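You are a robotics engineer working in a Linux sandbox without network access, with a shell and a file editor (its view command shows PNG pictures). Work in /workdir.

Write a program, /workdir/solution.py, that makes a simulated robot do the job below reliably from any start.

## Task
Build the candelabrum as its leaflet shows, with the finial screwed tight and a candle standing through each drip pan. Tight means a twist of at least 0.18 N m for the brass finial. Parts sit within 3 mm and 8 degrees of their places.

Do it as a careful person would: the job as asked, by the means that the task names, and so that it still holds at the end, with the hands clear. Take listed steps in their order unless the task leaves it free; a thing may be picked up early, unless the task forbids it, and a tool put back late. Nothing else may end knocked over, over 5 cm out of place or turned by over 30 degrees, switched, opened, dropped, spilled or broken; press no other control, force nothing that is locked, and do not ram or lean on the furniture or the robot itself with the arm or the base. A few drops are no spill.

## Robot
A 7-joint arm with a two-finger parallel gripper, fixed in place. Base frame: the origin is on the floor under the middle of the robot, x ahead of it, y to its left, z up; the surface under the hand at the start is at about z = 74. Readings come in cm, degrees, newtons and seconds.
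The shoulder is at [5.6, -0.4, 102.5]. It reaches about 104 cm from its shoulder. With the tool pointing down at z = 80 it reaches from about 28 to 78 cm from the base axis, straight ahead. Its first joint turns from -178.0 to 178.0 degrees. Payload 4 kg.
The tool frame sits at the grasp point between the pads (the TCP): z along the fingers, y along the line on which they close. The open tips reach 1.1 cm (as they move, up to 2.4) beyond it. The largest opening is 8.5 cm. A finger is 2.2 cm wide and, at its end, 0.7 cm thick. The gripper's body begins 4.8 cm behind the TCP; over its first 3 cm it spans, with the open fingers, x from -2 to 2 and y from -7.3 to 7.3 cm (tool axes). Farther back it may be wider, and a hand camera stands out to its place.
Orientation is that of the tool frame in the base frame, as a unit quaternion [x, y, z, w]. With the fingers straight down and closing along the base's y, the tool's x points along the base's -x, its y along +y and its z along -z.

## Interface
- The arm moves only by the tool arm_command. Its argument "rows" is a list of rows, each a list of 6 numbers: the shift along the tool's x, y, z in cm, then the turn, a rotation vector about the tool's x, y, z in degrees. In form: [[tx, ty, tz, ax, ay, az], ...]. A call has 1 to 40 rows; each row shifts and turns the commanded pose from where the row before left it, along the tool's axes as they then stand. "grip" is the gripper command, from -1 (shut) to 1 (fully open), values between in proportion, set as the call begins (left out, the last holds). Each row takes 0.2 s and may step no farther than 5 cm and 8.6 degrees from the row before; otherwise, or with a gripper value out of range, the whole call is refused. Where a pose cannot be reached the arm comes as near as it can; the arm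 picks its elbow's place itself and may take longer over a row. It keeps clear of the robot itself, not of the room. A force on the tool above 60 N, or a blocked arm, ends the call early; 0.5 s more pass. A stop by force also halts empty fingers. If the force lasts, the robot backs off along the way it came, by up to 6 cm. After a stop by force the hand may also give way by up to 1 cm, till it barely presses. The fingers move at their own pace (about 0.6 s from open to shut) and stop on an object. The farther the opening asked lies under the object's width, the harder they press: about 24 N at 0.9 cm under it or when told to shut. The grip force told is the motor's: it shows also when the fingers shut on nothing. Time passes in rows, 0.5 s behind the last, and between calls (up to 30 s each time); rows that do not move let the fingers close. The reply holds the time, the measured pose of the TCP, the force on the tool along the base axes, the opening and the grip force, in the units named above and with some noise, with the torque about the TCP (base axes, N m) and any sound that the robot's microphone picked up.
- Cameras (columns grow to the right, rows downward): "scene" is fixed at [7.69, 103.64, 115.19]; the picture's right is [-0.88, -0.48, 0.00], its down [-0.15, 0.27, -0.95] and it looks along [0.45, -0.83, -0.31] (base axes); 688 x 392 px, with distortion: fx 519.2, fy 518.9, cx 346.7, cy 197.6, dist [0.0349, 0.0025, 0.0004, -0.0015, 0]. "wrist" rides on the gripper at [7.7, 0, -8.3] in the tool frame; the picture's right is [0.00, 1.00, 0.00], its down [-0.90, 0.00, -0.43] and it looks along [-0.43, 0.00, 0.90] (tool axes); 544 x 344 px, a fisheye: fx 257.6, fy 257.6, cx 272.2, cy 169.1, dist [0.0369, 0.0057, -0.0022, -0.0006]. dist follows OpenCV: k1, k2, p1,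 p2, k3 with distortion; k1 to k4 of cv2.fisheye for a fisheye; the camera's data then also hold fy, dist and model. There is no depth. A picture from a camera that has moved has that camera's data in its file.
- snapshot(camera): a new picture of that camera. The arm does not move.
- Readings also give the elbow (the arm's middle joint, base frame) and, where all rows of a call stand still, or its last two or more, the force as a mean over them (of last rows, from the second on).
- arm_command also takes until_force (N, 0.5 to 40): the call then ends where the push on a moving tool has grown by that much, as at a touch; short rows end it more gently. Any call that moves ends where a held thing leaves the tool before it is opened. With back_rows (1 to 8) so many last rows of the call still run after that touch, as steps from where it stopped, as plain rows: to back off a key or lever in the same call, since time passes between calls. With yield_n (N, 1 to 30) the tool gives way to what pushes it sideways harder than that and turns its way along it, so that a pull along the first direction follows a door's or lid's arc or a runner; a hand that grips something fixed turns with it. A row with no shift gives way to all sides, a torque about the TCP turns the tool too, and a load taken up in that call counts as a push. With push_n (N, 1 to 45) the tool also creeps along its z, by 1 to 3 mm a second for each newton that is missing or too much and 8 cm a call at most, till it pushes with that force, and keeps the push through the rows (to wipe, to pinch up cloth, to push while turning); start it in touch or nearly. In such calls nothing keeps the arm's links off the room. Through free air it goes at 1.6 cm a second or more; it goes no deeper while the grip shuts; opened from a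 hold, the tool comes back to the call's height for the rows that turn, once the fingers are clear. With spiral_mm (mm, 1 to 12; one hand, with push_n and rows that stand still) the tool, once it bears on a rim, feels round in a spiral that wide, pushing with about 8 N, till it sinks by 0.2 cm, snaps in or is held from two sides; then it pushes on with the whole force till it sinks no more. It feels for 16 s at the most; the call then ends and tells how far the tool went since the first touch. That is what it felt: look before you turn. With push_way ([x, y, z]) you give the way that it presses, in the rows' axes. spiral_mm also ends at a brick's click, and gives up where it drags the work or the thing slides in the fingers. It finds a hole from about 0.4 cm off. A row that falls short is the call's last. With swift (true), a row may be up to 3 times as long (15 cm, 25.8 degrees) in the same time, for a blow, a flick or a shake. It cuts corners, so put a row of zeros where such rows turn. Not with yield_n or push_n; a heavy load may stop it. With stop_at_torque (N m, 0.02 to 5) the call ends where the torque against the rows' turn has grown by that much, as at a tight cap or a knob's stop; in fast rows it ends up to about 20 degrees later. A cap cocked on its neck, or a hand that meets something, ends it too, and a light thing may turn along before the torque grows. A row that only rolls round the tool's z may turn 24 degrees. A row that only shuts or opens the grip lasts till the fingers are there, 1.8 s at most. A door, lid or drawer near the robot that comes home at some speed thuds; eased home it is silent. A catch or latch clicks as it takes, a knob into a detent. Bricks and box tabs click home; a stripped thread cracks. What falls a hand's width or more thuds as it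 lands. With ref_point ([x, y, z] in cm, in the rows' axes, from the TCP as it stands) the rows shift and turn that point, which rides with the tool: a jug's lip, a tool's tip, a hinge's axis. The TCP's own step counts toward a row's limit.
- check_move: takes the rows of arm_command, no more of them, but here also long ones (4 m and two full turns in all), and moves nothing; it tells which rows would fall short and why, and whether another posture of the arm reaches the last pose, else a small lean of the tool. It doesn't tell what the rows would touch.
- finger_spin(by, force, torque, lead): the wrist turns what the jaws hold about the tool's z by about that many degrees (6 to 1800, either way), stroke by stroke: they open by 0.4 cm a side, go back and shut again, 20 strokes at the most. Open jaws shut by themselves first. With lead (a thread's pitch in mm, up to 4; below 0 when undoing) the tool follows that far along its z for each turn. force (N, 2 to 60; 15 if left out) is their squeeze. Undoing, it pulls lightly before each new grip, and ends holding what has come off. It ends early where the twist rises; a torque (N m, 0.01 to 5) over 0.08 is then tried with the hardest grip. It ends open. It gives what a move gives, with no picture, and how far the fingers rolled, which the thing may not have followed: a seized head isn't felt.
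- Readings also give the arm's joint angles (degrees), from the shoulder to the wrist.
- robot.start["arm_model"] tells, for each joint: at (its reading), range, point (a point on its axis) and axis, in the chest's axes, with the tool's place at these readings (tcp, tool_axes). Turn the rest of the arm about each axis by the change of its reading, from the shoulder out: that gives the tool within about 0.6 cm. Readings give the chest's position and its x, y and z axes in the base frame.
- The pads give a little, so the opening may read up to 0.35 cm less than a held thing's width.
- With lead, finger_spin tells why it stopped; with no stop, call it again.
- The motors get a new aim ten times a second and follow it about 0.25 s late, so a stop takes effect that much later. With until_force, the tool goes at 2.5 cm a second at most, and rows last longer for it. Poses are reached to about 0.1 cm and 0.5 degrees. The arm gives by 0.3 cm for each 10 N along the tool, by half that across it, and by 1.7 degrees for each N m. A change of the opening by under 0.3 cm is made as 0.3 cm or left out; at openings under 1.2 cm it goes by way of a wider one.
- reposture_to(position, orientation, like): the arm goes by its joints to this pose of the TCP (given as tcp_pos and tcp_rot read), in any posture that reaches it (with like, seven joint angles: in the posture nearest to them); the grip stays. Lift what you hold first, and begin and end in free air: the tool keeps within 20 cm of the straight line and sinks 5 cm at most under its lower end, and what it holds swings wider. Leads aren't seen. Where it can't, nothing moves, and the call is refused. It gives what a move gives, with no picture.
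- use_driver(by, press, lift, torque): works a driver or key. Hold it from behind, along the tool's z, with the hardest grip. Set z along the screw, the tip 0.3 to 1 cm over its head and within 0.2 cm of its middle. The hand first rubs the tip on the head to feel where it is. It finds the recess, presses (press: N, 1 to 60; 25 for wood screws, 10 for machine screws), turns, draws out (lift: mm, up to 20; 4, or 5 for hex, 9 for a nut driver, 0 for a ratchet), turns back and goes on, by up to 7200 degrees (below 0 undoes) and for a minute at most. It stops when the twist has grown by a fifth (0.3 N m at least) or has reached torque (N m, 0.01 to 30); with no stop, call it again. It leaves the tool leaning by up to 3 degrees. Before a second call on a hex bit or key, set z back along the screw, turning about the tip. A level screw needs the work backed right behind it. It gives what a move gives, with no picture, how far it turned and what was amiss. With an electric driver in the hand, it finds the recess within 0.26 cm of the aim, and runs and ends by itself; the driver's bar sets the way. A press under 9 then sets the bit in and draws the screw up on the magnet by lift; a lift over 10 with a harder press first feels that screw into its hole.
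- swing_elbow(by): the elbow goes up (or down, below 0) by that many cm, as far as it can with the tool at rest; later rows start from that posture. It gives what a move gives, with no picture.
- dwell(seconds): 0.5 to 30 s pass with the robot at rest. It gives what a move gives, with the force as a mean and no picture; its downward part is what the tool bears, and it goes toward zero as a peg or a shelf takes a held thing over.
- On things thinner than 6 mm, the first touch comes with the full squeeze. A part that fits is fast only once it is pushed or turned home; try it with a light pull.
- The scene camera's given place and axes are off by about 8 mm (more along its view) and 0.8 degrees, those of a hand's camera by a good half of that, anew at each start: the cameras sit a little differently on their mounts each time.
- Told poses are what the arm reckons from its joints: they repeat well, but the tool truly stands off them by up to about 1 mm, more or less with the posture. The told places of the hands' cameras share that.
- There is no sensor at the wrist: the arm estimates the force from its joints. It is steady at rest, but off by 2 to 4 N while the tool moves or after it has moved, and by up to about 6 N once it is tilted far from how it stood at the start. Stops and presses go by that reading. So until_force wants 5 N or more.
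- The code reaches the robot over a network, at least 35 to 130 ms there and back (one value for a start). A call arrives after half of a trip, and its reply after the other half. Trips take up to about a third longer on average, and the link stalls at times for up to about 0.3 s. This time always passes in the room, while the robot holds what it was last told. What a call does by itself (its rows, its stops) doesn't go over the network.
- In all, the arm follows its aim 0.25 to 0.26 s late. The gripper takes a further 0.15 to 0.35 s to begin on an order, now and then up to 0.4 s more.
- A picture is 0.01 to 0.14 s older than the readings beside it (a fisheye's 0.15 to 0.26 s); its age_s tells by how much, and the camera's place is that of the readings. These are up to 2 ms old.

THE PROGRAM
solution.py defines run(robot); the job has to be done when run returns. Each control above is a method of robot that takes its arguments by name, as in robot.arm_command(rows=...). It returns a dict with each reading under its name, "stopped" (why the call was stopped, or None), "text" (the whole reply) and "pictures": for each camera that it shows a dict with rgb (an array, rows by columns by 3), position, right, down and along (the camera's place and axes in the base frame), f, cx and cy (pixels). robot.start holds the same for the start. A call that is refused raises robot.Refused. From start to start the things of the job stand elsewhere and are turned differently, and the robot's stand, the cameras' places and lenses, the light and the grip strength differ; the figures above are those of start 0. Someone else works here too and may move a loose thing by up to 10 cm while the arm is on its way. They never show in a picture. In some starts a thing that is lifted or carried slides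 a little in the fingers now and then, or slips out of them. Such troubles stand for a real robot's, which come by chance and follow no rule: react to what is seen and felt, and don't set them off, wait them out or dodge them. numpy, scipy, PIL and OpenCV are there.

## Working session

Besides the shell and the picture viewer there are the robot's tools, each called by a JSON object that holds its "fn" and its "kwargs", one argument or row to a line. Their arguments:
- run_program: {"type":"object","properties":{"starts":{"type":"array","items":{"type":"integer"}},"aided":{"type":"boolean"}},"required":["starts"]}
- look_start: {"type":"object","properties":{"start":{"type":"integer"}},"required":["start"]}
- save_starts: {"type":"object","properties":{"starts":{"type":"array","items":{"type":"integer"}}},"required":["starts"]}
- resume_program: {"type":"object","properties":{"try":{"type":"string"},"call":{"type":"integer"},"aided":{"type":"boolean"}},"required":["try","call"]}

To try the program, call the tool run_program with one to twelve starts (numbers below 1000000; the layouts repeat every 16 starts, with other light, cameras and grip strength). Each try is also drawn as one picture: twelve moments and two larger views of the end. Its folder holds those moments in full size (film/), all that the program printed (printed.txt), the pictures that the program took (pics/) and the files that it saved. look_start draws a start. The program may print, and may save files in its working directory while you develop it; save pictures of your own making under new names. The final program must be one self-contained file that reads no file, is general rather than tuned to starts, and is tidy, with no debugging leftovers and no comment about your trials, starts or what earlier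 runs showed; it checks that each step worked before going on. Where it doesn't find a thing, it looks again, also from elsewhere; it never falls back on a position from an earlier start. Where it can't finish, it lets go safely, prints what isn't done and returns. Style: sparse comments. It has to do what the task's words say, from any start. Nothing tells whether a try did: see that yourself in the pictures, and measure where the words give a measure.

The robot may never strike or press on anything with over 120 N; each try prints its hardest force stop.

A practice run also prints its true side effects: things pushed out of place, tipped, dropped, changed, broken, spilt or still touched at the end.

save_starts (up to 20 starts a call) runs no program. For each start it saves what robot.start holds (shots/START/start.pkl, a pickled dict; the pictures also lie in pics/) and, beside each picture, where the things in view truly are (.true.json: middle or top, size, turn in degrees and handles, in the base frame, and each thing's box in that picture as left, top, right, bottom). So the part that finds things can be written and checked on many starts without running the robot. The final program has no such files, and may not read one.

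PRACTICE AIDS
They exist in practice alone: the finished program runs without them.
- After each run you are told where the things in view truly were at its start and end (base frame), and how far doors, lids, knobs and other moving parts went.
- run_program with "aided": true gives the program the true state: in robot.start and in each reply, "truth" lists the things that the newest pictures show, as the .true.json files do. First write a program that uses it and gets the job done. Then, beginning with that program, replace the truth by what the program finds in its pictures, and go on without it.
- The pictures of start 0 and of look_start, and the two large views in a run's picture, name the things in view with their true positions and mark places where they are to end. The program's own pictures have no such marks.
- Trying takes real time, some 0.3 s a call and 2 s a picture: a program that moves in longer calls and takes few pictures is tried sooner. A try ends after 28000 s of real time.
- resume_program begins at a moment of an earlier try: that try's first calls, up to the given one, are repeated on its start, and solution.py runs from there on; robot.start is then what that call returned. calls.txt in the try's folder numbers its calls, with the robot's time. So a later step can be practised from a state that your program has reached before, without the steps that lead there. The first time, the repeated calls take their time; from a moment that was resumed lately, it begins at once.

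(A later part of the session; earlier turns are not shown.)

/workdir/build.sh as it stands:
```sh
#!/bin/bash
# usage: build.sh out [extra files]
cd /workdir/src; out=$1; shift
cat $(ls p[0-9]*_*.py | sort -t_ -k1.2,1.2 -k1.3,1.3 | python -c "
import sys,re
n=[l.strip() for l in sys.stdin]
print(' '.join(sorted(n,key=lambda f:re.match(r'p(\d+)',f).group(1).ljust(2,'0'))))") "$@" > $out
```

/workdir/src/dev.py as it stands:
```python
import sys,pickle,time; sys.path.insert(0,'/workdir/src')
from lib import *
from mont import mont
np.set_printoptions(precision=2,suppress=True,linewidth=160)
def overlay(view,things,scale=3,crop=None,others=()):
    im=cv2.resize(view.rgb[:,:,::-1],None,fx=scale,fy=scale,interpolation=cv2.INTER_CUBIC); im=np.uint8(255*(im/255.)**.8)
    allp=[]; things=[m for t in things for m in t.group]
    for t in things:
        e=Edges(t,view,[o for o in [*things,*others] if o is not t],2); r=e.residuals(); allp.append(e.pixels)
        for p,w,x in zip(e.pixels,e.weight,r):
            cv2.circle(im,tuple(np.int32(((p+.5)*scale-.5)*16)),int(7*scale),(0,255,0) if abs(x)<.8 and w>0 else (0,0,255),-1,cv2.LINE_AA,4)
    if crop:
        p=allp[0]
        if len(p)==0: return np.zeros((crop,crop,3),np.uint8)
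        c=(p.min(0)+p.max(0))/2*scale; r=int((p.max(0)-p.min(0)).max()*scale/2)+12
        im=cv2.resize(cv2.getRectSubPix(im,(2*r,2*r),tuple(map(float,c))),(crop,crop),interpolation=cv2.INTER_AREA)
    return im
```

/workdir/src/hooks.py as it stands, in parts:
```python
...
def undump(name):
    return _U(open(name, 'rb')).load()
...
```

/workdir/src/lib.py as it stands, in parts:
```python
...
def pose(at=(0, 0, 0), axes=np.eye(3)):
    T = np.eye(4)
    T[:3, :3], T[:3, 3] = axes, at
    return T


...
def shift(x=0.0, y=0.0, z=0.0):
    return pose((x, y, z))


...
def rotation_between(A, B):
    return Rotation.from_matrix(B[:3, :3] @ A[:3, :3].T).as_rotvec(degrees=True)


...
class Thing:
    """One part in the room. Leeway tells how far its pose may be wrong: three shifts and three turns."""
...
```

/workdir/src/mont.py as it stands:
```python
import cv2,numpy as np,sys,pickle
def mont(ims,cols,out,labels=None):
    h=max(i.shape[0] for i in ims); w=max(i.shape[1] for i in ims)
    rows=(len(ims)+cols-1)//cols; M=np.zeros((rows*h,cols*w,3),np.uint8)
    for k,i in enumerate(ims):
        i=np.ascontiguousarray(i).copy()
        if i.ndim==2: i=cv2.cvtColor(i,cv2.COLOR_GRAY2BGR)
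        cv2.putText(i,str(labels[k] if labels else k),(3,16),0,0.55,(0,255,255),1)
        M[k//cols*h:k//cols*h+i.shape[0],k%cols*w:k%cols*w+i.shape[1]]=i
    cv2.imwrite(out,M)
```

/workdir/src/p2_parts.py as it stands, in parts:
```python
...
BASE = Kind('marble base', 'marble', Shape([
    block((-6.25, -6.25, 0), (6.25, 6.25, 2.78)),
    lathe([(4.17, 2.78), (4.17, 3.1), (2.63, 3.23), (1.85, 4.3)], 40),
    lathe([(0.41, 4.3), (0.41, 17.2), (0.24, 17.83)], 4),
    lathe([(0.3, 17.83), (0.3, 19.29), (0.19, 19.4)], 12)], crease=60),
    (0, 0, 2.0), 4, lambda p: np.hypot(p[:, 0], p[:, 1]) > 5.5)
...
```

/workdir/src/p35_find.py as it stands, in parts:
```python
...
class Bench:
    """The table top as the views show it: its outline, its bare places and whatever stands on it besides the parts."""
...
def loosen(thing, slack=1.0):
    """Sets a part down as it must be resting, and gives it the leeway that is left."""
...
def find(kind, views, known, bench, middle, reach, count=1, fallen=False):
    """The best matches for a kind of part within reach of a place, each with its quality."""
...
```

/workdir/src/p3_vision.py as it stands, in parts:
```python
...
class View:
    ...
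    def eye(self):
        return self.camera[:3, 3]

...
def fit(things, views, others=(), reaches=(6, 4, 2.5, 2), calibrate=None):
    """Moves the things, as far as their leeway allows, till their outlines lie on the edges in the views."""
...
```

```bash
cd /workdir; ls runs/006_start12/film runs/006_start12/pics | head -40 | tr '\n' ' '; grep thing runs/006_start6/log.txt | cut -c1-100; cat > src/show.py <<'E'
import sys,importlib.util,numpy as np,cv2
sys.path.insert(0,'/workdir/src')
from mont import mont
src=open('/workdir/src/lib.py').read()+open('/workdir/src/hooks.py').read()
exec(compile(src,'lib','exec'))
exec(open('/workdir/src/dev.py').read().split('np.set_printoptions(precision=2,suppress=True,linewidth=160)')[1])
def getview(run,n):
    v,th,truth=undump(f'/workdir/runs/{run}/view_{n:03d}.pkl'); things=[Thing(k,p) for k,p in th]
    load=v.load; v.load=None
    return v,things,truth
if __name__=='__main__':
    scale=float(sys.argv[1]); cols=int(sys.argv[2]); ims=[]; labels=[]
    for a in sys.argv[3:]:
        run,ns=a.split(':')
        for n in map(int,ns.split(',')):
            v,things,_=getview(run,n); ims.append(overlay(v,things,scale) if things else cv2.resize(v.rgb[:,:,::-1],None,fx=scale,fy=scale)); labels.append(f'{run}:{n}')
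    mont(ims,cols,'/workdir/v/a.png',labels)
E
./build.sh lib.py; python src/show.py 1 3 006_start6:1,2,3,11,14,15 006_start0:16,17,21 && python - <<'E'
import cv2,glob,numpy as np
a=cv2.imread('/workdir/v/a.png'); f=sorted(glob.glob('/workdir/runs/006_start12/film/*'))
b=cv2.imread('/workdir/runs/006_start12/film.png'); print(b.shape)
b=b[-int(b.shape[0]*.42):]; b=cv2.resize(b,(a.shape[1],int(b.shape[0]*a.shape[1]/b.shape[1])))
cv2.imwrite('/workdir/v/a.png',np.vstack([a,b]))
E
```

```text
runs/006_start12/film: 00_0s.png 01_11s.png 02_17s.png 03_29s.png 04_34s.png 05_45s.png 06_64s.png 07_80s.png 08_87s.png 09_99s.png 10_105s.png 11_113s.png  runs/006_start12/pics: 000_scene.json 000_scene.png 000_wrist.json 000_wrist.png 008_wrist.json 008_wrist.png 012_wrist.json 012_wrist.png 017_wrist.json 017_wrist.png 022_wrist.json 022_wrist.png 027_wrist.json 027_wrist.png 031_wrist.json 031_wrist.png 036_wrist.json 036_wrist.png 041_wrist.json 041_wrist.png 046_wrist.json 046_wrist.png 050_wrist.json 050_wrist.png 055_wrist.json [58|18]   thing marble base [ 15.46 -52.21  75.99] tilt 0 q 0.23
[58|18]   thing stem [ -1.04 -39.06  77.89] tilt 0 q 0.25
[58|18]   thing crown [  3.47 -48.2   76.6 ] tilt 0 q 0.22
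[58|18]   thing rack [ 52.88 -47.79  75.02] tilt 0 q 0.29
[58|18]   thing hub [ 15.62 -40.32  75.6 ] tilt 0 q 0.33
[58|18]   thing drip pan [-14.95 -35.1   75.2 ] tilt 0 q 0.38
[58|18]   thing drip pan [-16.72 -67.15  75.2 ] tilt 0 q 0.35
[58|18]   thing drip pan [  0.09 -57.39  75.2 ] tilt 0 q 0.32
[58|18]   thing drip pan [-15.39 -50.95  75.19] tilt 0 q 0.32
[58|18]   thing arm [ 56.77 -57.03  77.9 ] tilt 2 q 0.63
[58|18]   thing arm [ 52.82 -40.49  77.45] tilt 9 q 0.51
[58|18]   thing arm [ 36.22 -60.05  74.89] tilt 93 q 0.42
[58|18]   thing arm [ 52.73 -62.77  75.66] tilt 46 q 0.32
[58|18]   thing finial [ 11.44 -64.82  75.43] tilt 96 q 0.44
(1000, 1280, 3)
```

View /workdir/v/a.png

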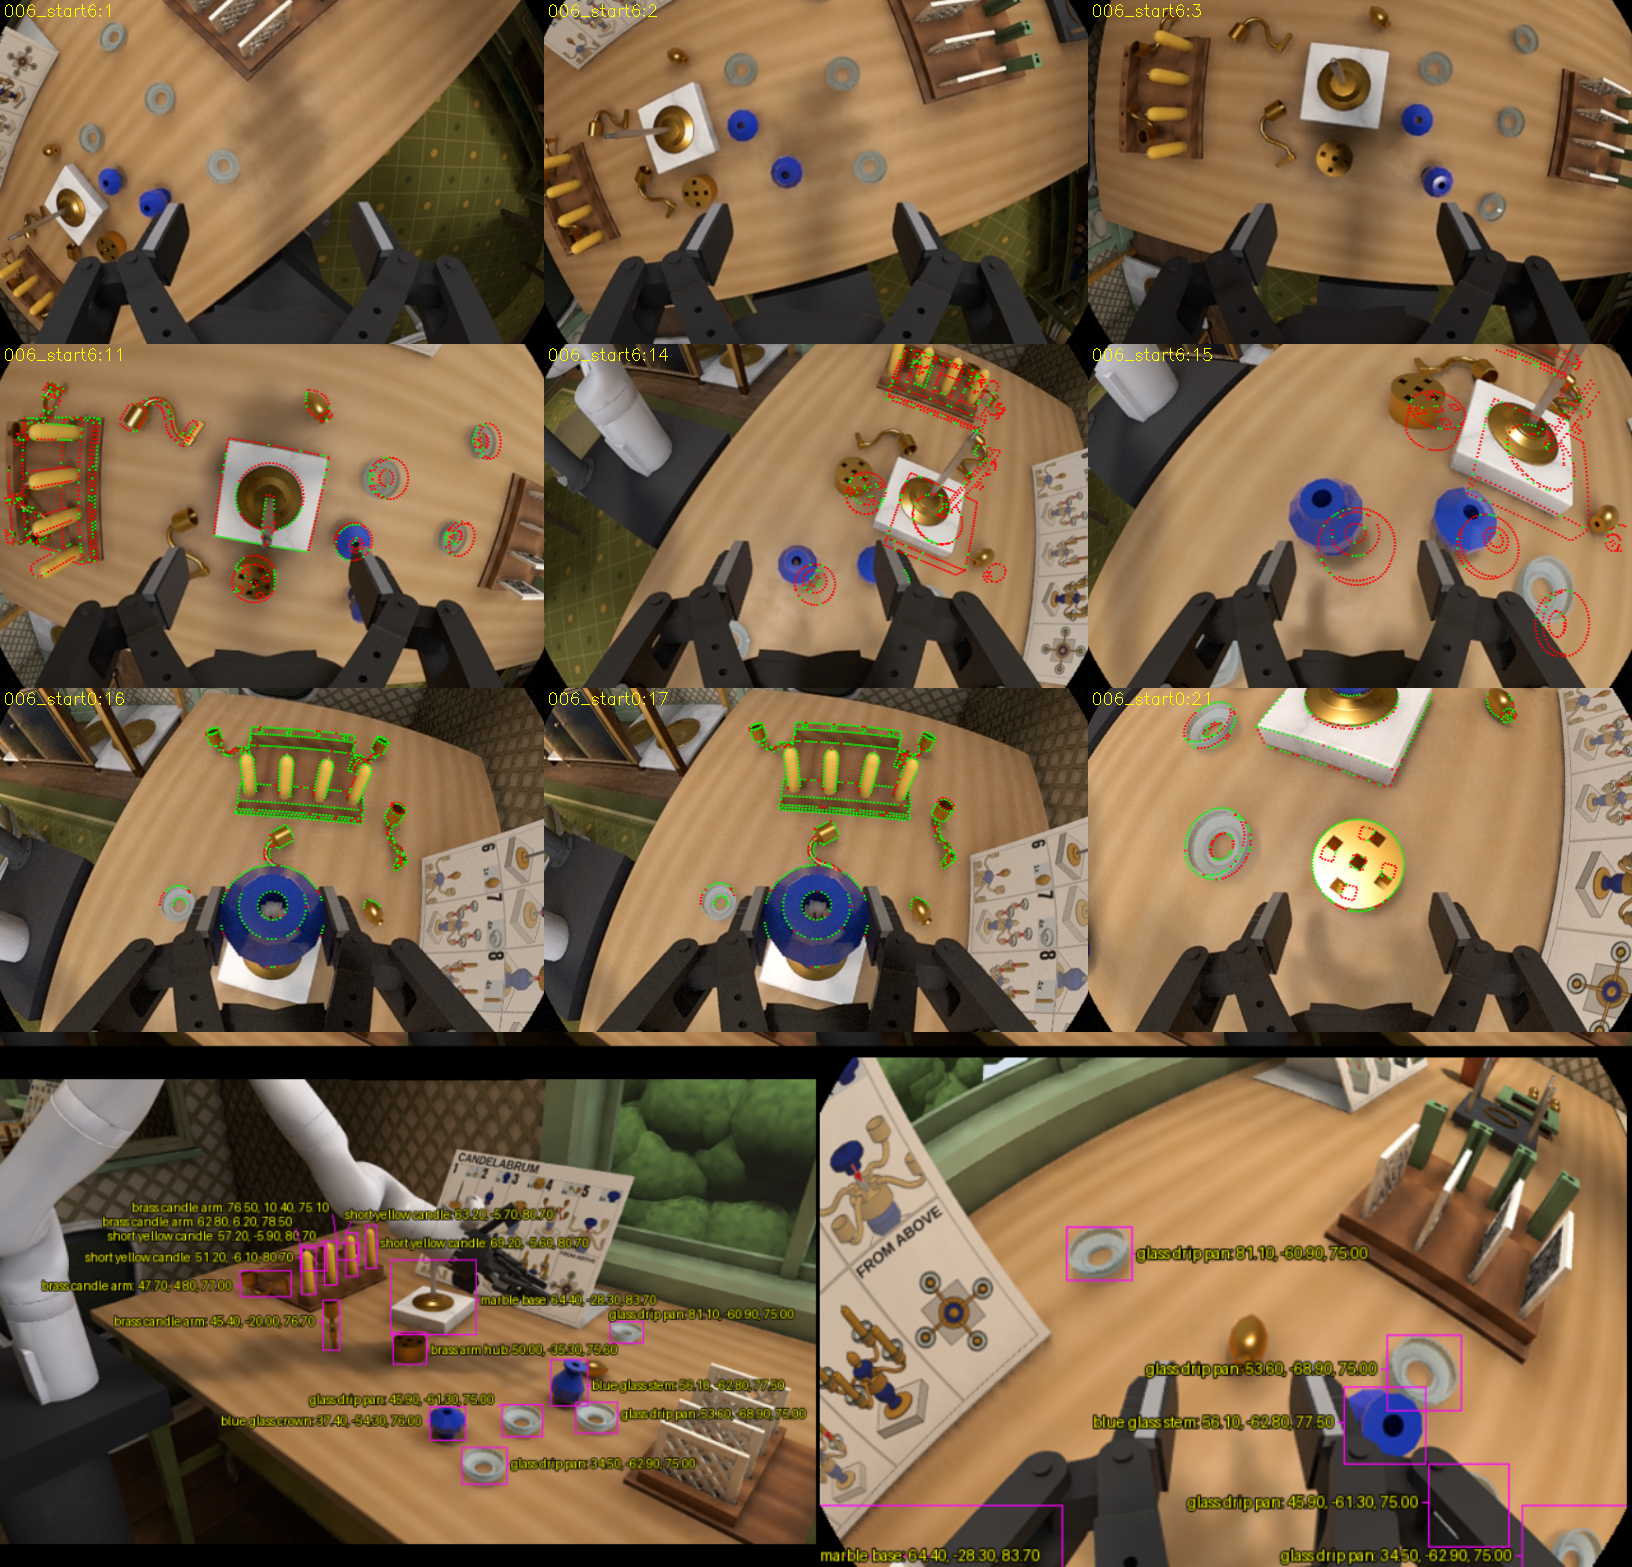

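```bash
cd /workdir/src; cat > t6.py <<'E'
from show import *
for run in sys.argv[1:]:
    views=[getview(run,n)[0] for n in range(1,14)]
    lens=views[0].lens
    w=np.median([v.wood for v in views],0)
    for v in views: v.lens=lens; v.wood=w
    lens.error=np.eye(4)
    mid=np.mean([v.eye for v in views],0); bench=Bench(views[:10],mid)
    base=find(BASE,views[:10],[],bench,mid,50)[0]; P=base.pose; print(run,P[:3,3],base.quality)
    for vs in (views[:10],views):
      for reaches in ((6,4,2.5,2),(12,9,6,4,2.5,2)):
        for dz in (-1.5,0,1.5):
            lens.error=shift(z=dz); base.pose=P; t0=time.time()
            a=fit([loosen(base)],vs,reaches=reaches,calibrate=lens)
            print(len(vs),reaches[0],dz,np.round(a,2),lens.error[:3,3],rotation_between(np.eye(4),lens.error),base.pose[:3,3],'%.1f'%(time.time()-t0))
E
python t6.py 006_start6 006_start9
```

```text
006_start6 [ 15.45 -50.24  74.  ] 0.22518333590643122
10 6 -1.5 [0.85] [ 0.43  0.43 -1.6 ] [-0.04 -0.25  0.31] [ 15.11 -50.1   73.98] 0.2
10 6 0 [0.53] [ 0.38 -0.78 -1.59] [ 1.25 -0.27  0.39] [ 15.48 -52.23  73.99] 0.2
10 6 1.5 [0.34] [-0.14 -0.2   1.11] [-0.2  -0.16 -0.46] [ 15.78 -50.04  74.  ] 0.2
10 12 -1.5 [0.85] [ 0.43  0.43 -1.6 ] [-0.04 -0.25  0.31] [ 15.11 -50.1   73.98] 0.4
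10 12 0 [0.85] [ 0.43  0.43 -1.6 ] [-0.04 -0.25  0.3 ] [ 15.11 -50.1   73.98] 0.4
10 12 1.5 [0.53] [ 0.41 -0.75 -1.59] [ 1.32 -0.29  0.39] [ 15.46 -52.25  73.99] 0.4
13 6 -1.5 [0.87] [ 0.35  0.44 -1.61] [-0.07 -0.19  0.27] [ 15.14 -50.07  73.98] 0.3
13 6 0 [0.87] [ 0.34  0.44 -1.61] [-0.08 -0.19  0.27] [ 15.14 -50.07  73.98] 0.3
13 6 1.5 [0.31] [ 0.18 -0.18  1.  ] [-0.15 -0.26 -0.16] [ 15.53 -50.13  74.  ] 0.3
13 12 -1.5 [0.87] [ 0.35  0.44 -1.61] [-0.07 -0.19  0.27] [ 15.14 -50.07  73.98] 0.5
13 12 0 [0.87] [ 0.34  0.44 -1.61] [-0.08 -0.19  0.27] [ 15.14 -50.07  73.98] 0.5
13 12 1.5 [0.87] [ 0.35  0.44 -1.61] [-0.07 -0.2   0.27] [ 15.14 -50.07  73.98] 0.5
006_start9 [67.76 24.16 73.95] 0.44806835245278925
10 6 -1.5 [0.79] [ 0.22 -0.11 -0.66] [-0.2  -0.03 -0.26] [67.78 24.16 73.98] 0.2
10 6 0 [0.79] [ 0.23 -0.12 -0.66] [-0.2  -0.03 -0.25] [67.79 24.17 73.98] 0.3
10 6 1.5 [0.44] [ 0.15 -1.12  0.82] [ 0.29  0.   -0.18] [69.24 24.69 74.01] 0.3
10 12 -1.5 [0.79] [ 0.22 -0.12 -0.66] [-0.2  -0.03 -0.26] [67.79 24.17 73.98] 0.4
10 12 0 [0.79] [ 0.23 -0.12 -0.66] [-0.2  -0.03 -0.26] [67.79 24.17 73.98] 0.4
10 12 1.5 [0.54] [ 0.14 -0.62  0.19] [-0.06 -1.12 -0.73] [68.26 24.91 73.99] 0.4
13 6 -1.5 [0.82] [ 0.13 -0.09 -0.66] [-0.22 -0.02 -0.32] [67.71 24.23 73.98] 0.3
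13 6 0 [0.82] [ 0.13 -0.09 -0.66] [-0.22 -0.02 -0.32] [67.72 24.23 73.98] 0.3
13 6 1.5 [0.43] [ 0.56 -0.04  1.01] [ 0.17 -0.82 -0.17] [68.16 24.47 73.99] 0.3
13 12 -1.5 [0.82] [ 0.13 -0.09 -0.66] [-0.22 -0.02 -0.32] [67.71 24.23 73.98] 0.6
13 12 0 [0.82] [ 0.13 -0.09 -0.66] [-0.22 -0.02 -0.32] [67.72 24.23 73.98] 0.5
13 12 1.5 [0.5] [ 0.67 -0.02  0.15] [ 0.17 -1.18 -0.41] [67.9  24.41 73.99] 0.5
```

```bash
cd /workdir && ls -la . src runs && wc -l src/p*_*.py && cat build.sh
```

```text
.:
total 116
drwxr-xr-x  8 agent agent  4096 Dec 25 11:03 .
drwxr-xr-x 22 root  root   4096 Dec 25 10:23 ..
-rwxr-xr-x  1 agent agent   291 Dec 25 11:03 build.sh
drwxr-xr-x  2 agent agent  4096 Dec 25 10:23 pics
drwxr-xr-x 13 agent agent  4096 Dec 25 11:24 runs
drwxr-xr-x 18 agent agent  4096 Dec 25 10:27 shots
-rw-r--r--  1 agent agent 77625 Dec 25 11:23 solution.py
drwxr-xr-x  2 agent agent  4096 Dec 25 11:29 src
drwxr-xr-x  3 agent agent  4096 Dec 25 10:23 start0
drwxr-xr-x  2 agent agent  4096 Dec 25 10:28 v

runs:
total 52
drwxr-xr-x 13 agent agent 4096 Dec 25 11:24 .
drwxr-xr-x  8 agent agent 4096 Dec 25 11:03 ..
drwxr-xr-x  4 agent agent 4096 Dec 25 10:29 002_start0
drwxr-xr-x  4 agent agent 4096 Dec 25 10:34 003_start7
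drwxr-xr-x  4 agent agent 4096 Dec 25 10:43 004_start7
drwxr-xr-x  4 agent agent 4096 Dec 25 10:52 005_start0
drwxr-xr-x  4 agent agent 4096 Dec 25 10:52 005_start12
drwxr-xr-x  4 agent agent 4096 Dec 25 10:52 005_start6
drwxr-xr-x  4 agent agent 4096 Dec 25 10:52 005_start9
drwxr-xr-x  4 agent agent 4096 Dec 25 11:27 006_start0
drwxr-xr-x  4 agent agent 4096 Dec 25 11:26 006_start12
drwxr-xr-x  4 agent agent 4096 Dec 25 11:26 006_start6
drwxr-xr-x  4 agent agent 4096 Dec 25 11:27 006_start9

src:
total 248
drwxr-xr-x 2 agent agent  4096 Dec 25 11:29 .
drwxr-xr-x 8 agent agent  4096 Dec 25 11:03 ..
-rw-r--r-- 1 agent agent  2284 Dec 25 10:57 P3.pkl
-rw-r--r-- 1 agent agent   882 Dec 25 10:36 cam0.py
-rw-r--r-- 1 agent agent  1019 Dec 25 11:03 dev.py
-rw-r--r-- 1 agent agent   581 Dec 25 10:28 e1.py
-rw-r--r-- 1 agent agent  1150 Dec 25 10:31 e2.py
-rw-r--r-- 1 agent agent  2005 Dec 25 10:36 e3.py
-rw-r--r-- 1 agent agent  1890 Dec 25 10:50 e4.py
-rw-r--r-- 1 agent agent  2549 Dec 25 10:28 exp_base.py
-rw-r--r-- 1 agent agent  5566 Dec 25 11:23 hooks.py
-rw-r--r-- 1 agent agent 70928 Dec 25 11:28 lib.py
-rw-r--r-- 1 agent agent   781 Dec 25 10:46 meas.py
-rw-r--r-- 1 agent agent  6459 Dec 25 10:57 models_param.py
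-rw-r--r-- 1 agent agent   520 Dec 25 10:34 mont.py
-rw-r--r-- 1 agent agent  7676 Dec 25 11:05 p1_geometry.py
-rw-r--r-- 1 agent agent  6299 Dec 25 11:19 p2_parts.py
-rw-r--r-- 1 agent agent 13131 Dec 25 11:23 p35_find.py
-rw-r--r-- 1 agent agent 14245 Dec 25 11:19 p3_vision.py
-rw-r--r-- 1 agent agent  7920 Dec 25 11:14 p4_arm.py
-rw-r--r-- 1 agent agent 11607 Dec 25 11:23 p5_plan.py
-rw-r--r-- 1 agent agent 10050 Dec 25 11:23 p6_job.py
-rw-r--r-- 1 agent agent   900 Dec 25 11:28 show.py
-rw-r--r-- 1 agent agent  2173 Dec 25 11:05 t1.py
-rw-r--r-- 1 agent agent   989 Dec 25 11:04 t2.py
-rw-r--r-- 1 agent agent  1660 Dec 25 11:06 t3.py
-rw-r--r-- 1 agent agent  1518 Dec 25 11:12 t4.py
-rw-r--r-- 1 agent agent  1646 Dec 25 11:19 t5.py
-rw-r--r-- 1 agent agent   797 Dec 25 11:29 t6.py
-rw-r--r-- 1 agent agent  1131 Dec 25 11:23 x1.py
  203 src/p1_geometry.py
  138 src/p2_parts.py
  232 src/p35_find.py
  269 src/p3_vision.py
  151 src/p4_arm.py
  230 src/p5_plan.py
  212 src/p6_job.py
 1435 total
#!/bin/bash
# usage: build.sh out [extra files]
cd /workdir/src; out=$1; shift
cat $(ls p[0-9]*_*.py | sort -t_ -k1.2,1.2 -k1.3,1.3 | python -c "
import sys,re
n=[l.strip() for l in sys.stdin]
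print(' '.join(sorted(n,key=lambda f:re.match(r'p(\d+)',f).group(1).ljust(2,'0'))))") "$@" > $out
```

```bash
cd /workdir/src && cat p1_geometry.py p2_parts.py
```

```text
"""Builds the candelabrum: looks with the hand camera, fits models of the parts, plans each grasp and seats it by feel."""
import functools
import itertools
import os

os.environ.setdefault('OPENBLAS_NUM_THREADS', '1')

import cv2
import numpy as np
from scipy import ndimage
from scipy.interpolate import CubicSpline
from scipy.spatial import ConvexHull, cKDTree
from scipy.spatial.transform import Rotation

cv2.setNumThreads(1)
UP = np.array([0.0, 0.0, 1.0])


class Trouble(Exception):
    """A step did not work; the caller may look again and retry."""


# ---------------------------------------------------------------- poses

def unit(v):
    v = np.asarray(v, float)
    return v / (np.linalg.norm(v, axis=-1, keepdims=True) + 1e-12)


def pose(at=(0, 0, 0), axes=np.eye(3)):
    T = np.eye(4)
    T[:3, :3], T[:3, 3] = axes, at
    return T


def turn(x=0.0, y=0.0, z=0.0):
    return pose(axes=Rotation.from_rotvec([x, y, z], degrees=True).as_matrix())


def shift(x=0.0, y=0.0, z=0.0):
    return pose((x, y, z))


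def inverse(T):
    return np.linalg.inv(T)


def apply(T, points):
    return np.asarray(points, float) @ T[:3, :3].T + T[:3, 3]


def axes_from(z, x):
    z = unit(z)
    x = unit(np.asarray(x, float) - z * np.dot(x, z))
    return np.column_stack([x, np.cross(z, x), z])


def heading(degrees):
    return np.array([np.cos(np.radians(degrees)), np.sin(np.radians(degrees)), 0.0])


def bearing(v):
    return float(np.degrees(np.arctan2(v[1], v[0])))


def angle_between(a, b):
    return float(np.degrees(np.arccos(np.clip(unit(a) @ unit(b), -1, 1))))


def rotation_between(A, B):
    return Rotation.from_matrix(B[:3, :3] @ A[:3, :3].T).as_rotvec(degrees=True)


def gap(A, B):
    return float(np.linalg.norm(A[:3, 3] - B[:3, 3])), float(np.linalg.norm(rotation_between(A, B)))


def blend(A, B, t):
    spin = turn(*(t * rotation_between(A, B)))
    return pose(A[:3, 3] + t * (B[:3, 3] - A[:3, 3]), spin[:3, :3] @ A[:3, :3])


def spun(T, rotation, about):
    return pose(about) @ turn(*rotation) @ pose(-np.asarray(about, float)) @ T


def raised(T, height):
    return shift(z=height) @ T


# ---------------------------------------------------------------- meshes

def loft(rings, closed=False):
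    rings = np.asarray(rings, float)
    count, n = rings.shape[:2]
    faces = []
    for i in range(count if closed else count - 1):
        for j in range(n):
            a, b = i * n + j, i * n + (j + 1) % n
            c, d = (i + 1) % count * n + (j + 1) % n, (i + 1) % count * n + j
            faces += [(a, b, c), (a, c, d)]
    if not closed:
        last = (count - 1) * n
        for j in range(1, n - 1):
            faces += [(0, j + 1, j), (last, last + j, last + j + 1)]
    return rings.reshape(-1, 3), np.array(faces)


def lathe(profile, sides=32, closed=False, at=np.eye(4)):
    a = (np.arange(sides) + 0.5) * 2 * np.pi / sides
    grow = 2 ** 0.5 if sides == 4 else np.pi / sides / np.sin(np.pi / sides)
    rings = [np.c_[r * grow * np.cos(a), r * grow * np.sin(a), np.full(sides, z)] for r, z in profile]
    return loft(apply(at, rings), closed)


def block(low, high, at=np.eye(4)):
    (x0, y0, z0), (x1, y1, z1) = low, high
    return loft(apply(at, [[(x0, y0, z), (x1, y0, z), (x1, y1, z), (x0, y1, z)] for z in (z0, z1)]))


def pipe(path, radius, sides=12):
    a = np.arange(sides)[:, None] * 2 * np.pi / sides
    side = np.array([0.0, 1.0, 0.0])
    along = unit(np.gradient(path, axis=0))
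    return loft([p + radius * (np.cos(a) * side + np.sin(a) * np.cross(t, side)) for p, t in zip(path, along)])


def square(x, y, z, half):
    return np.array([(x - half, y - half, z), (x + half, y - half, z), (x + half, y + half, z), (x - half, y + half, z)])


def circle(x, y, z, radius, sides=24):
    return np.array([heading(a) * radius + (x, y, z) for a in np.arange(sides) * 360 / sides])


class Shape:
    """A mesh with its edges; marks are (loop, facing) pairs for the mouths of holes."""

    def __init__(self, pieces, marks=(), crease=40):
        starts = np.cumsum([0] + [len(v) for v, _ in pieces])
        self.vertices = np.vstack([v for v, _ in pieces])
        self.corners = self.vertices[np.vstack([f + s for (_, f), s in zip(pieces, starts)])]
        a, b, c = self.corners.transpose(1, 0, 2)
        self.normals = unit(np.cross(b - a, c - a))
        self.areas = np.linalg.norm(np.cross(b - a, c - a), axis=1) / 2
        shared = {}
        for k, face in enumerate(np.vstack([f + s for (_, f), s in zip(pieces, starts)])):
            for i in range(3):
                shared.setdefault(tuple(sorted((face[i], face[i - 1]))), []).append(k)
        ends = [self.vertices[list(edge)] for edge in shared]
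        sides = [self.normals[faces] for faces in shared.values()]
        sharp = [n @ m < np.cos(np.radians(crease)) for n, m in sides]
        for loop, facing in marks:
            ends += [np.array([loop[i - 1], loop[i]]) for i in range(len(loop))]
            sides += [np.array([facing, facing], float)] * len(loop)
            sharp += [True] * len(loop)
        self.ends, self.sides, self.sharp = np.array(ends), np.array(sides), np.array(sharp)
        self.middle = (self.vertices.min(0) + self.vertices.max(0)) / 2
        self.radius = np.linalg.norm(self.vertices - self.middle, axis=1).max()

    def skin(self, spacing):
        rng = np.random.default_rng(0)
        count = int(self.areas.sum() / spacing ** 2 * 8) + 1
        faces = rng.choice(len(self.areas), count, p=self.areas / self.areas.sum())
        points = np.einsum('nk,nkd->nd', rng.dirichlet([0.6] * 3, count), self.corners[faces])
        points = np.vstack([self.vertices, points])
        return points[np.unique(np.floor(points / spacing).astype(int), axis=0, return_index=True)[1]]

    def depth(self, eye, rays):
        """How far along each ray from eye the first face lies, in units of the ray."""
        corners = self.corners - eye
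        offset = np.einsum('nd,nd->n', corners[:, 0], self.normals)
        facing = offset < -1e-9
        result = np.full(len(rays), np.inf)
        aim = self.middle - eye
        near = np.linalg.norm(np.cross(unit(rays), aim), axis=1) <= self.radius
        if facing.any() and near.any():
            a, b, c = corners[facing].transpose(1, 0, 2)
            d = rays[near]
            hit = (d @ np.cross(a, b).T <= 0) & (d @ np.cross(b, c).T <= 0) & (d @ np.cross(c, a).T <= 0)
            slope = np.minimum(d @ self.normals[facing].T, -1e-12)
            result[near] = np.where(hit, offset[facing] / slope, np.inf).min(1)
        return result

    def outline(self, eye, spacing):
        """Points on the edges that may show from eye: place, direction, outward normal, whether on the silhouette."""
        middle = self.ends.mean(1)
        sight = unit(eye - middle)
        facing = np.einsum('nkd,nd->nk', self.sides, sight)
        rim = (facing[:, 0] > 0) != (facing[:, 1] > 0)
        span = self.ends[:, 1] - self.ends[:, 0]
        seen = np.linalg.norm(np.cross(span, sight), axis=1)
        use = (rim | self.sharp & (facing.min(1) > 0.15)) & (seen > np.minimum(0.4 * np.linalg.norm(span, axis=1), 0.2))
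        index = np.flatnonzero(use)
        if not len(index):
            return np.zeros((0, 3)), np.zeros((0, 3)), np.zeros((0, 3)), np.zeros(0, bool)
        total = np.cumsum(seen[index])
        marks = np.arange(spacing / 2, total[-1], spacing)
        which = np.searchsorted(total, marks)
        edge = index[which]
        t = 1 - (total[which] - marks) / seen[edge]
        points = self.ends[edge, 0] + span[edge] * t[:, None]
        return points, unit(span[edge]), unit(self.sides[edge].sum(1)), rim[edge]


# ---------------------------------------------------------------- the parts

TABLE = 74.0
CUP, SOCKET, PEG = 8.3, 1.96, 2.25


def spread(points, count):
    """So many of the points, each as far as can be from those before it."""
    chosen, distance = [], np.linalg.norm(points - points.mean(0), axis=1)
    for _ in range(count):
        chosen.append(points[np.argmax(distance)])
        distance = np.minimum(distance if len(chosen) > 1 else np.inf, np.linalg.norm(points - chosen[-1], axis=1))
    return np.array(chosen)


class Kind:
    """A sort of part, modelled upright. Fold is its symmetry about its axis, 0 for round."""

    def __init__(self, name, material, shape, anchor, fold=0, painted=None):
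        self.name, self.material, self.shape, self.fold = name, material, shape, fold
        self.anchor = np.array(anchor, float)
        self.skin = shape.skin(0.45 if shape.radius < 8 else 0.7)
        self.probes = spread(self.skin if painted is None else self.skin[painted(self.skin)], 64)
        self.hull = shape.vertices[ConvexHull(shape.vertices).vertices]
        volumes = np.linalg.det(shape.corners)
        self.balance = volumes @ shape.corners.sum(1) / 4 / volumes.sum()

    def rests(self):
        """The tilts about its y axis at which a round part can lie on a table."""
        tilts = np.arange(-1, 182)
        ups = np.c_[-np.sin(np.radians(tilts)), np.zeros(len(tilts)), np.cos(np.radians(tilts))]
        height = ((self.balance - self.hull) @ ups.T).max(0)
        return tilts[1:-1][(height == ndimage.minimum_filter1d(height, 9))[1:-1]]


def arm_shape():
    path = CubicSpline(np.linspace(0, 1, 10), [(0.4, 0, 0.7), (1.3, 0, 0.93), (2.3, 0, 0.6), (3.3, 0, -0.2), (4.3, 0, -1.05),
                                               (5.3, 0, -1.45), (6.3, 0, -1.42), (7.25, 0, -1.0), (7.95, 0, -0.2), (8.2, 0, 0.7)])
    return Shape([lathe([(0.25, -PEG), (0.4, 0.25 - PEG), (0.4, 0.01)], 4),
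                  block((-0.55, -0.55, 0), (0.55, 0.55, 1.3)),
                  pipe(path(np.linspace(0, 1, 22)), 0.4),
                  lathe([(0.7, 0.5), (1.45, 1.05), (1.45, 3.85), (1.15, 3.85), (1.15, 1.4)], at=shift(CUP))], crease=60)


def bead_shape(profile, bore, crease=30):
    return Shape([lathe(profile)], [(circle(0, 0, profile[-1][1], bore), UP), (circle(0, 0, 0, bore), -UP)], crease)


BASE = Kind('marble base', 'marble', Shape([
    block((-6.25, -6.25, 0), (6.25, 6.25, 2.78)),
    lathe([(4.17, 2.78), (4.17, 3.1), (2.63, 3.23), (1.85, 4.3)], 40),
    lathe([(0.41, 4.3), (0.41, 17.2), (0.24, 17.83)], 4),
    lathe([(0.3, 17.83), (0.3, 19.29), (0.19, 19.4)], 12)], crease=60),
    (0, 0, 2.0), 4, lambda p: np.hypot(p[:, 0], p[:, 1]) > 5.5)
STEM = Kind('stem', 'blue', bead_shape(
    [(1.75, 0), (1.7, 0.1), (1.2, 1.13), (2.46, 3.4), (2.46, 4.95), (1.56, 6.13), (1.37, 6.6)], 0.6), (0, 0, 3.9))
HUB = Kind('hub', 'brass', Shape(
    [lathe([(2.9, 0), (2.9, 3.2)], 48)],
    [(square(*heading(a)[:2] * SOCKET, 3.2, 0.42), UP) for a in (0, 90, 180, 270)]
    + [(square(0, 0, 3.2, 0.42), UP), (square(0, 0, 0, 0.42), -UP)]), (0, 0, 1.6), 4)
ARM = Kind('arm', 'brass', arm_shape(), (CUP, 0, 2.3), 1)
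CROWN = Kind('crown', 'blue', bead_shape([(1.15, 0), (1.15, 1.75), (2.52, 2.2), (2.52, 3.05), (1.0, 4)], 0.58), (0, 0, 2.6))
FINIAL = Kind('finial', 'brass', Shape(
    [lathe([(0.85, 0), (0.85, 0.42), (0.68, 0.65), (1.15, 1.1), (1.37, 1.7), (1.37, 2.5), (1.05, 3.3), (0.45, 4.05), (0.03, 4.4)], 24)],
    [(circle(0, 0, 0, 0.3, 12), -UP)], 80), (0, 0, 2.1))
PAN = Kind('drip pan', 'glass', Shape(
    [lathe([(1.8, 0), (1.8, 0.8), (2.77, 1.25), (2.77, 2.1), (2.62, 2.1), (2.62, 1.4), (1.15, 1.0), (1.15, 0.7), (1.6, 0.7), (1.6, 0)],
           closed=True)], crease=95), (0, 0, 1.2))
CANDLE = Kind('candle', 'wax', Shape(
    [lathe([(0.87, 0), (1.03, 0.2), (1.03, 9.7), (0.8, 10.47), (0.14, 10.6)], 24)], crease=80), (0, 0, 6.0))
RACK = Kind('rack', 'teak', Shape(
    [block((-2.55, -11.5, 0), (18.45, 11.5, 0.75)), block((-1.92, -11, 0.75), (1.92, 11, 3.3)),
     block((15.27, -11, 0.75), (17.65, 11, 3.95))], [(square(16.47, y, 3.95, 0.42), UP) for y in (-9, -3, 3, 9)]), (8, 0, 1.0), 1)
RACK.skin = RACK.skin[cKDTree(np.c_[[0] * 4, [-9, -3, 3, 9]]).query(RACK.skin[:, :2])[0] > 1.55]
RACK.skin = RACK.skin[cKDTree(np.c_[[16.47] * 4, [-9, -3, 3, 9]]).query(RACK.skin[:, :2])[0] > 1.05]


class Thing:
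    """One part in the room. Leeway tells how far its pose may be wrong: three shifts and three turns."""

    def __init__(self, kind, place):
        self.kind, self.shape, self.pose = kind, kind.shape, place
        self.riders = []
        self.matches = []
        self.allow()

    def allow(self, leeway=(1, 1, 1, 10, 10, 10), axes=np.eye(3), about=None):
        self.leeway, self.leeway_axes = np.array(leeway, float), axes
        self.hinge = self.kind.anchor if about is None else apply(inverse(self.pose), about)
        return self

    @property
    def pivot(self):
        return apply(self.pose, self.hinge)

    @property
    def centre(self):
        return apply(self.pose, self.kind.anchor)

    @property
    def tilt(self):
        return angle_between(self.pose[:3, 2], UP)

    @property
    def bottom(self):
        return apply(self.pose, self.kind.hull)[:, 2].min()

    @property
    def group(self):
        return [self, *self.riders]

    def put(self, place):
        move = place @ inverse(self.pose)
        for rider in self.riders:
            rider.pose = move @ rider.pose
        self.pose = place


# ---------------------------------------------------------------- the hand's bulk

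def tip_reach(opening):
    return np.sqrt(5.71 ** 2 - (opening / 2 - 0.49) ** 2) - 3.2


def finger_boxes(opening):
    """Corners of the boxes that hold the finger on the tool's +y side."""
    side, tip = opening / 2, tip_reach(opening)
    return [((-1.12, side, tip - 3.9), (1.12, side + 1.45, tip)),
            ((-2.05, side - 0.1, tip - 6.0), (2.05, side + 3.2, tip - 3.7)),
            ((-2.05, 0.0, -7.8), (2.05, max(side + 3.2, 6.2), -4.7)),
            ((-2.05, max(side - 2.2, 0.0), -4.7), (2.05, side + 3.2, max(tip - 5.3, -4.6)))]


@functools.lru_cache(64)
def finger_screen(opening):
    return Shape([block(low, high, turn(z=a)) for low, high in finger_boxes(opening) for a in (0, 180)])
```

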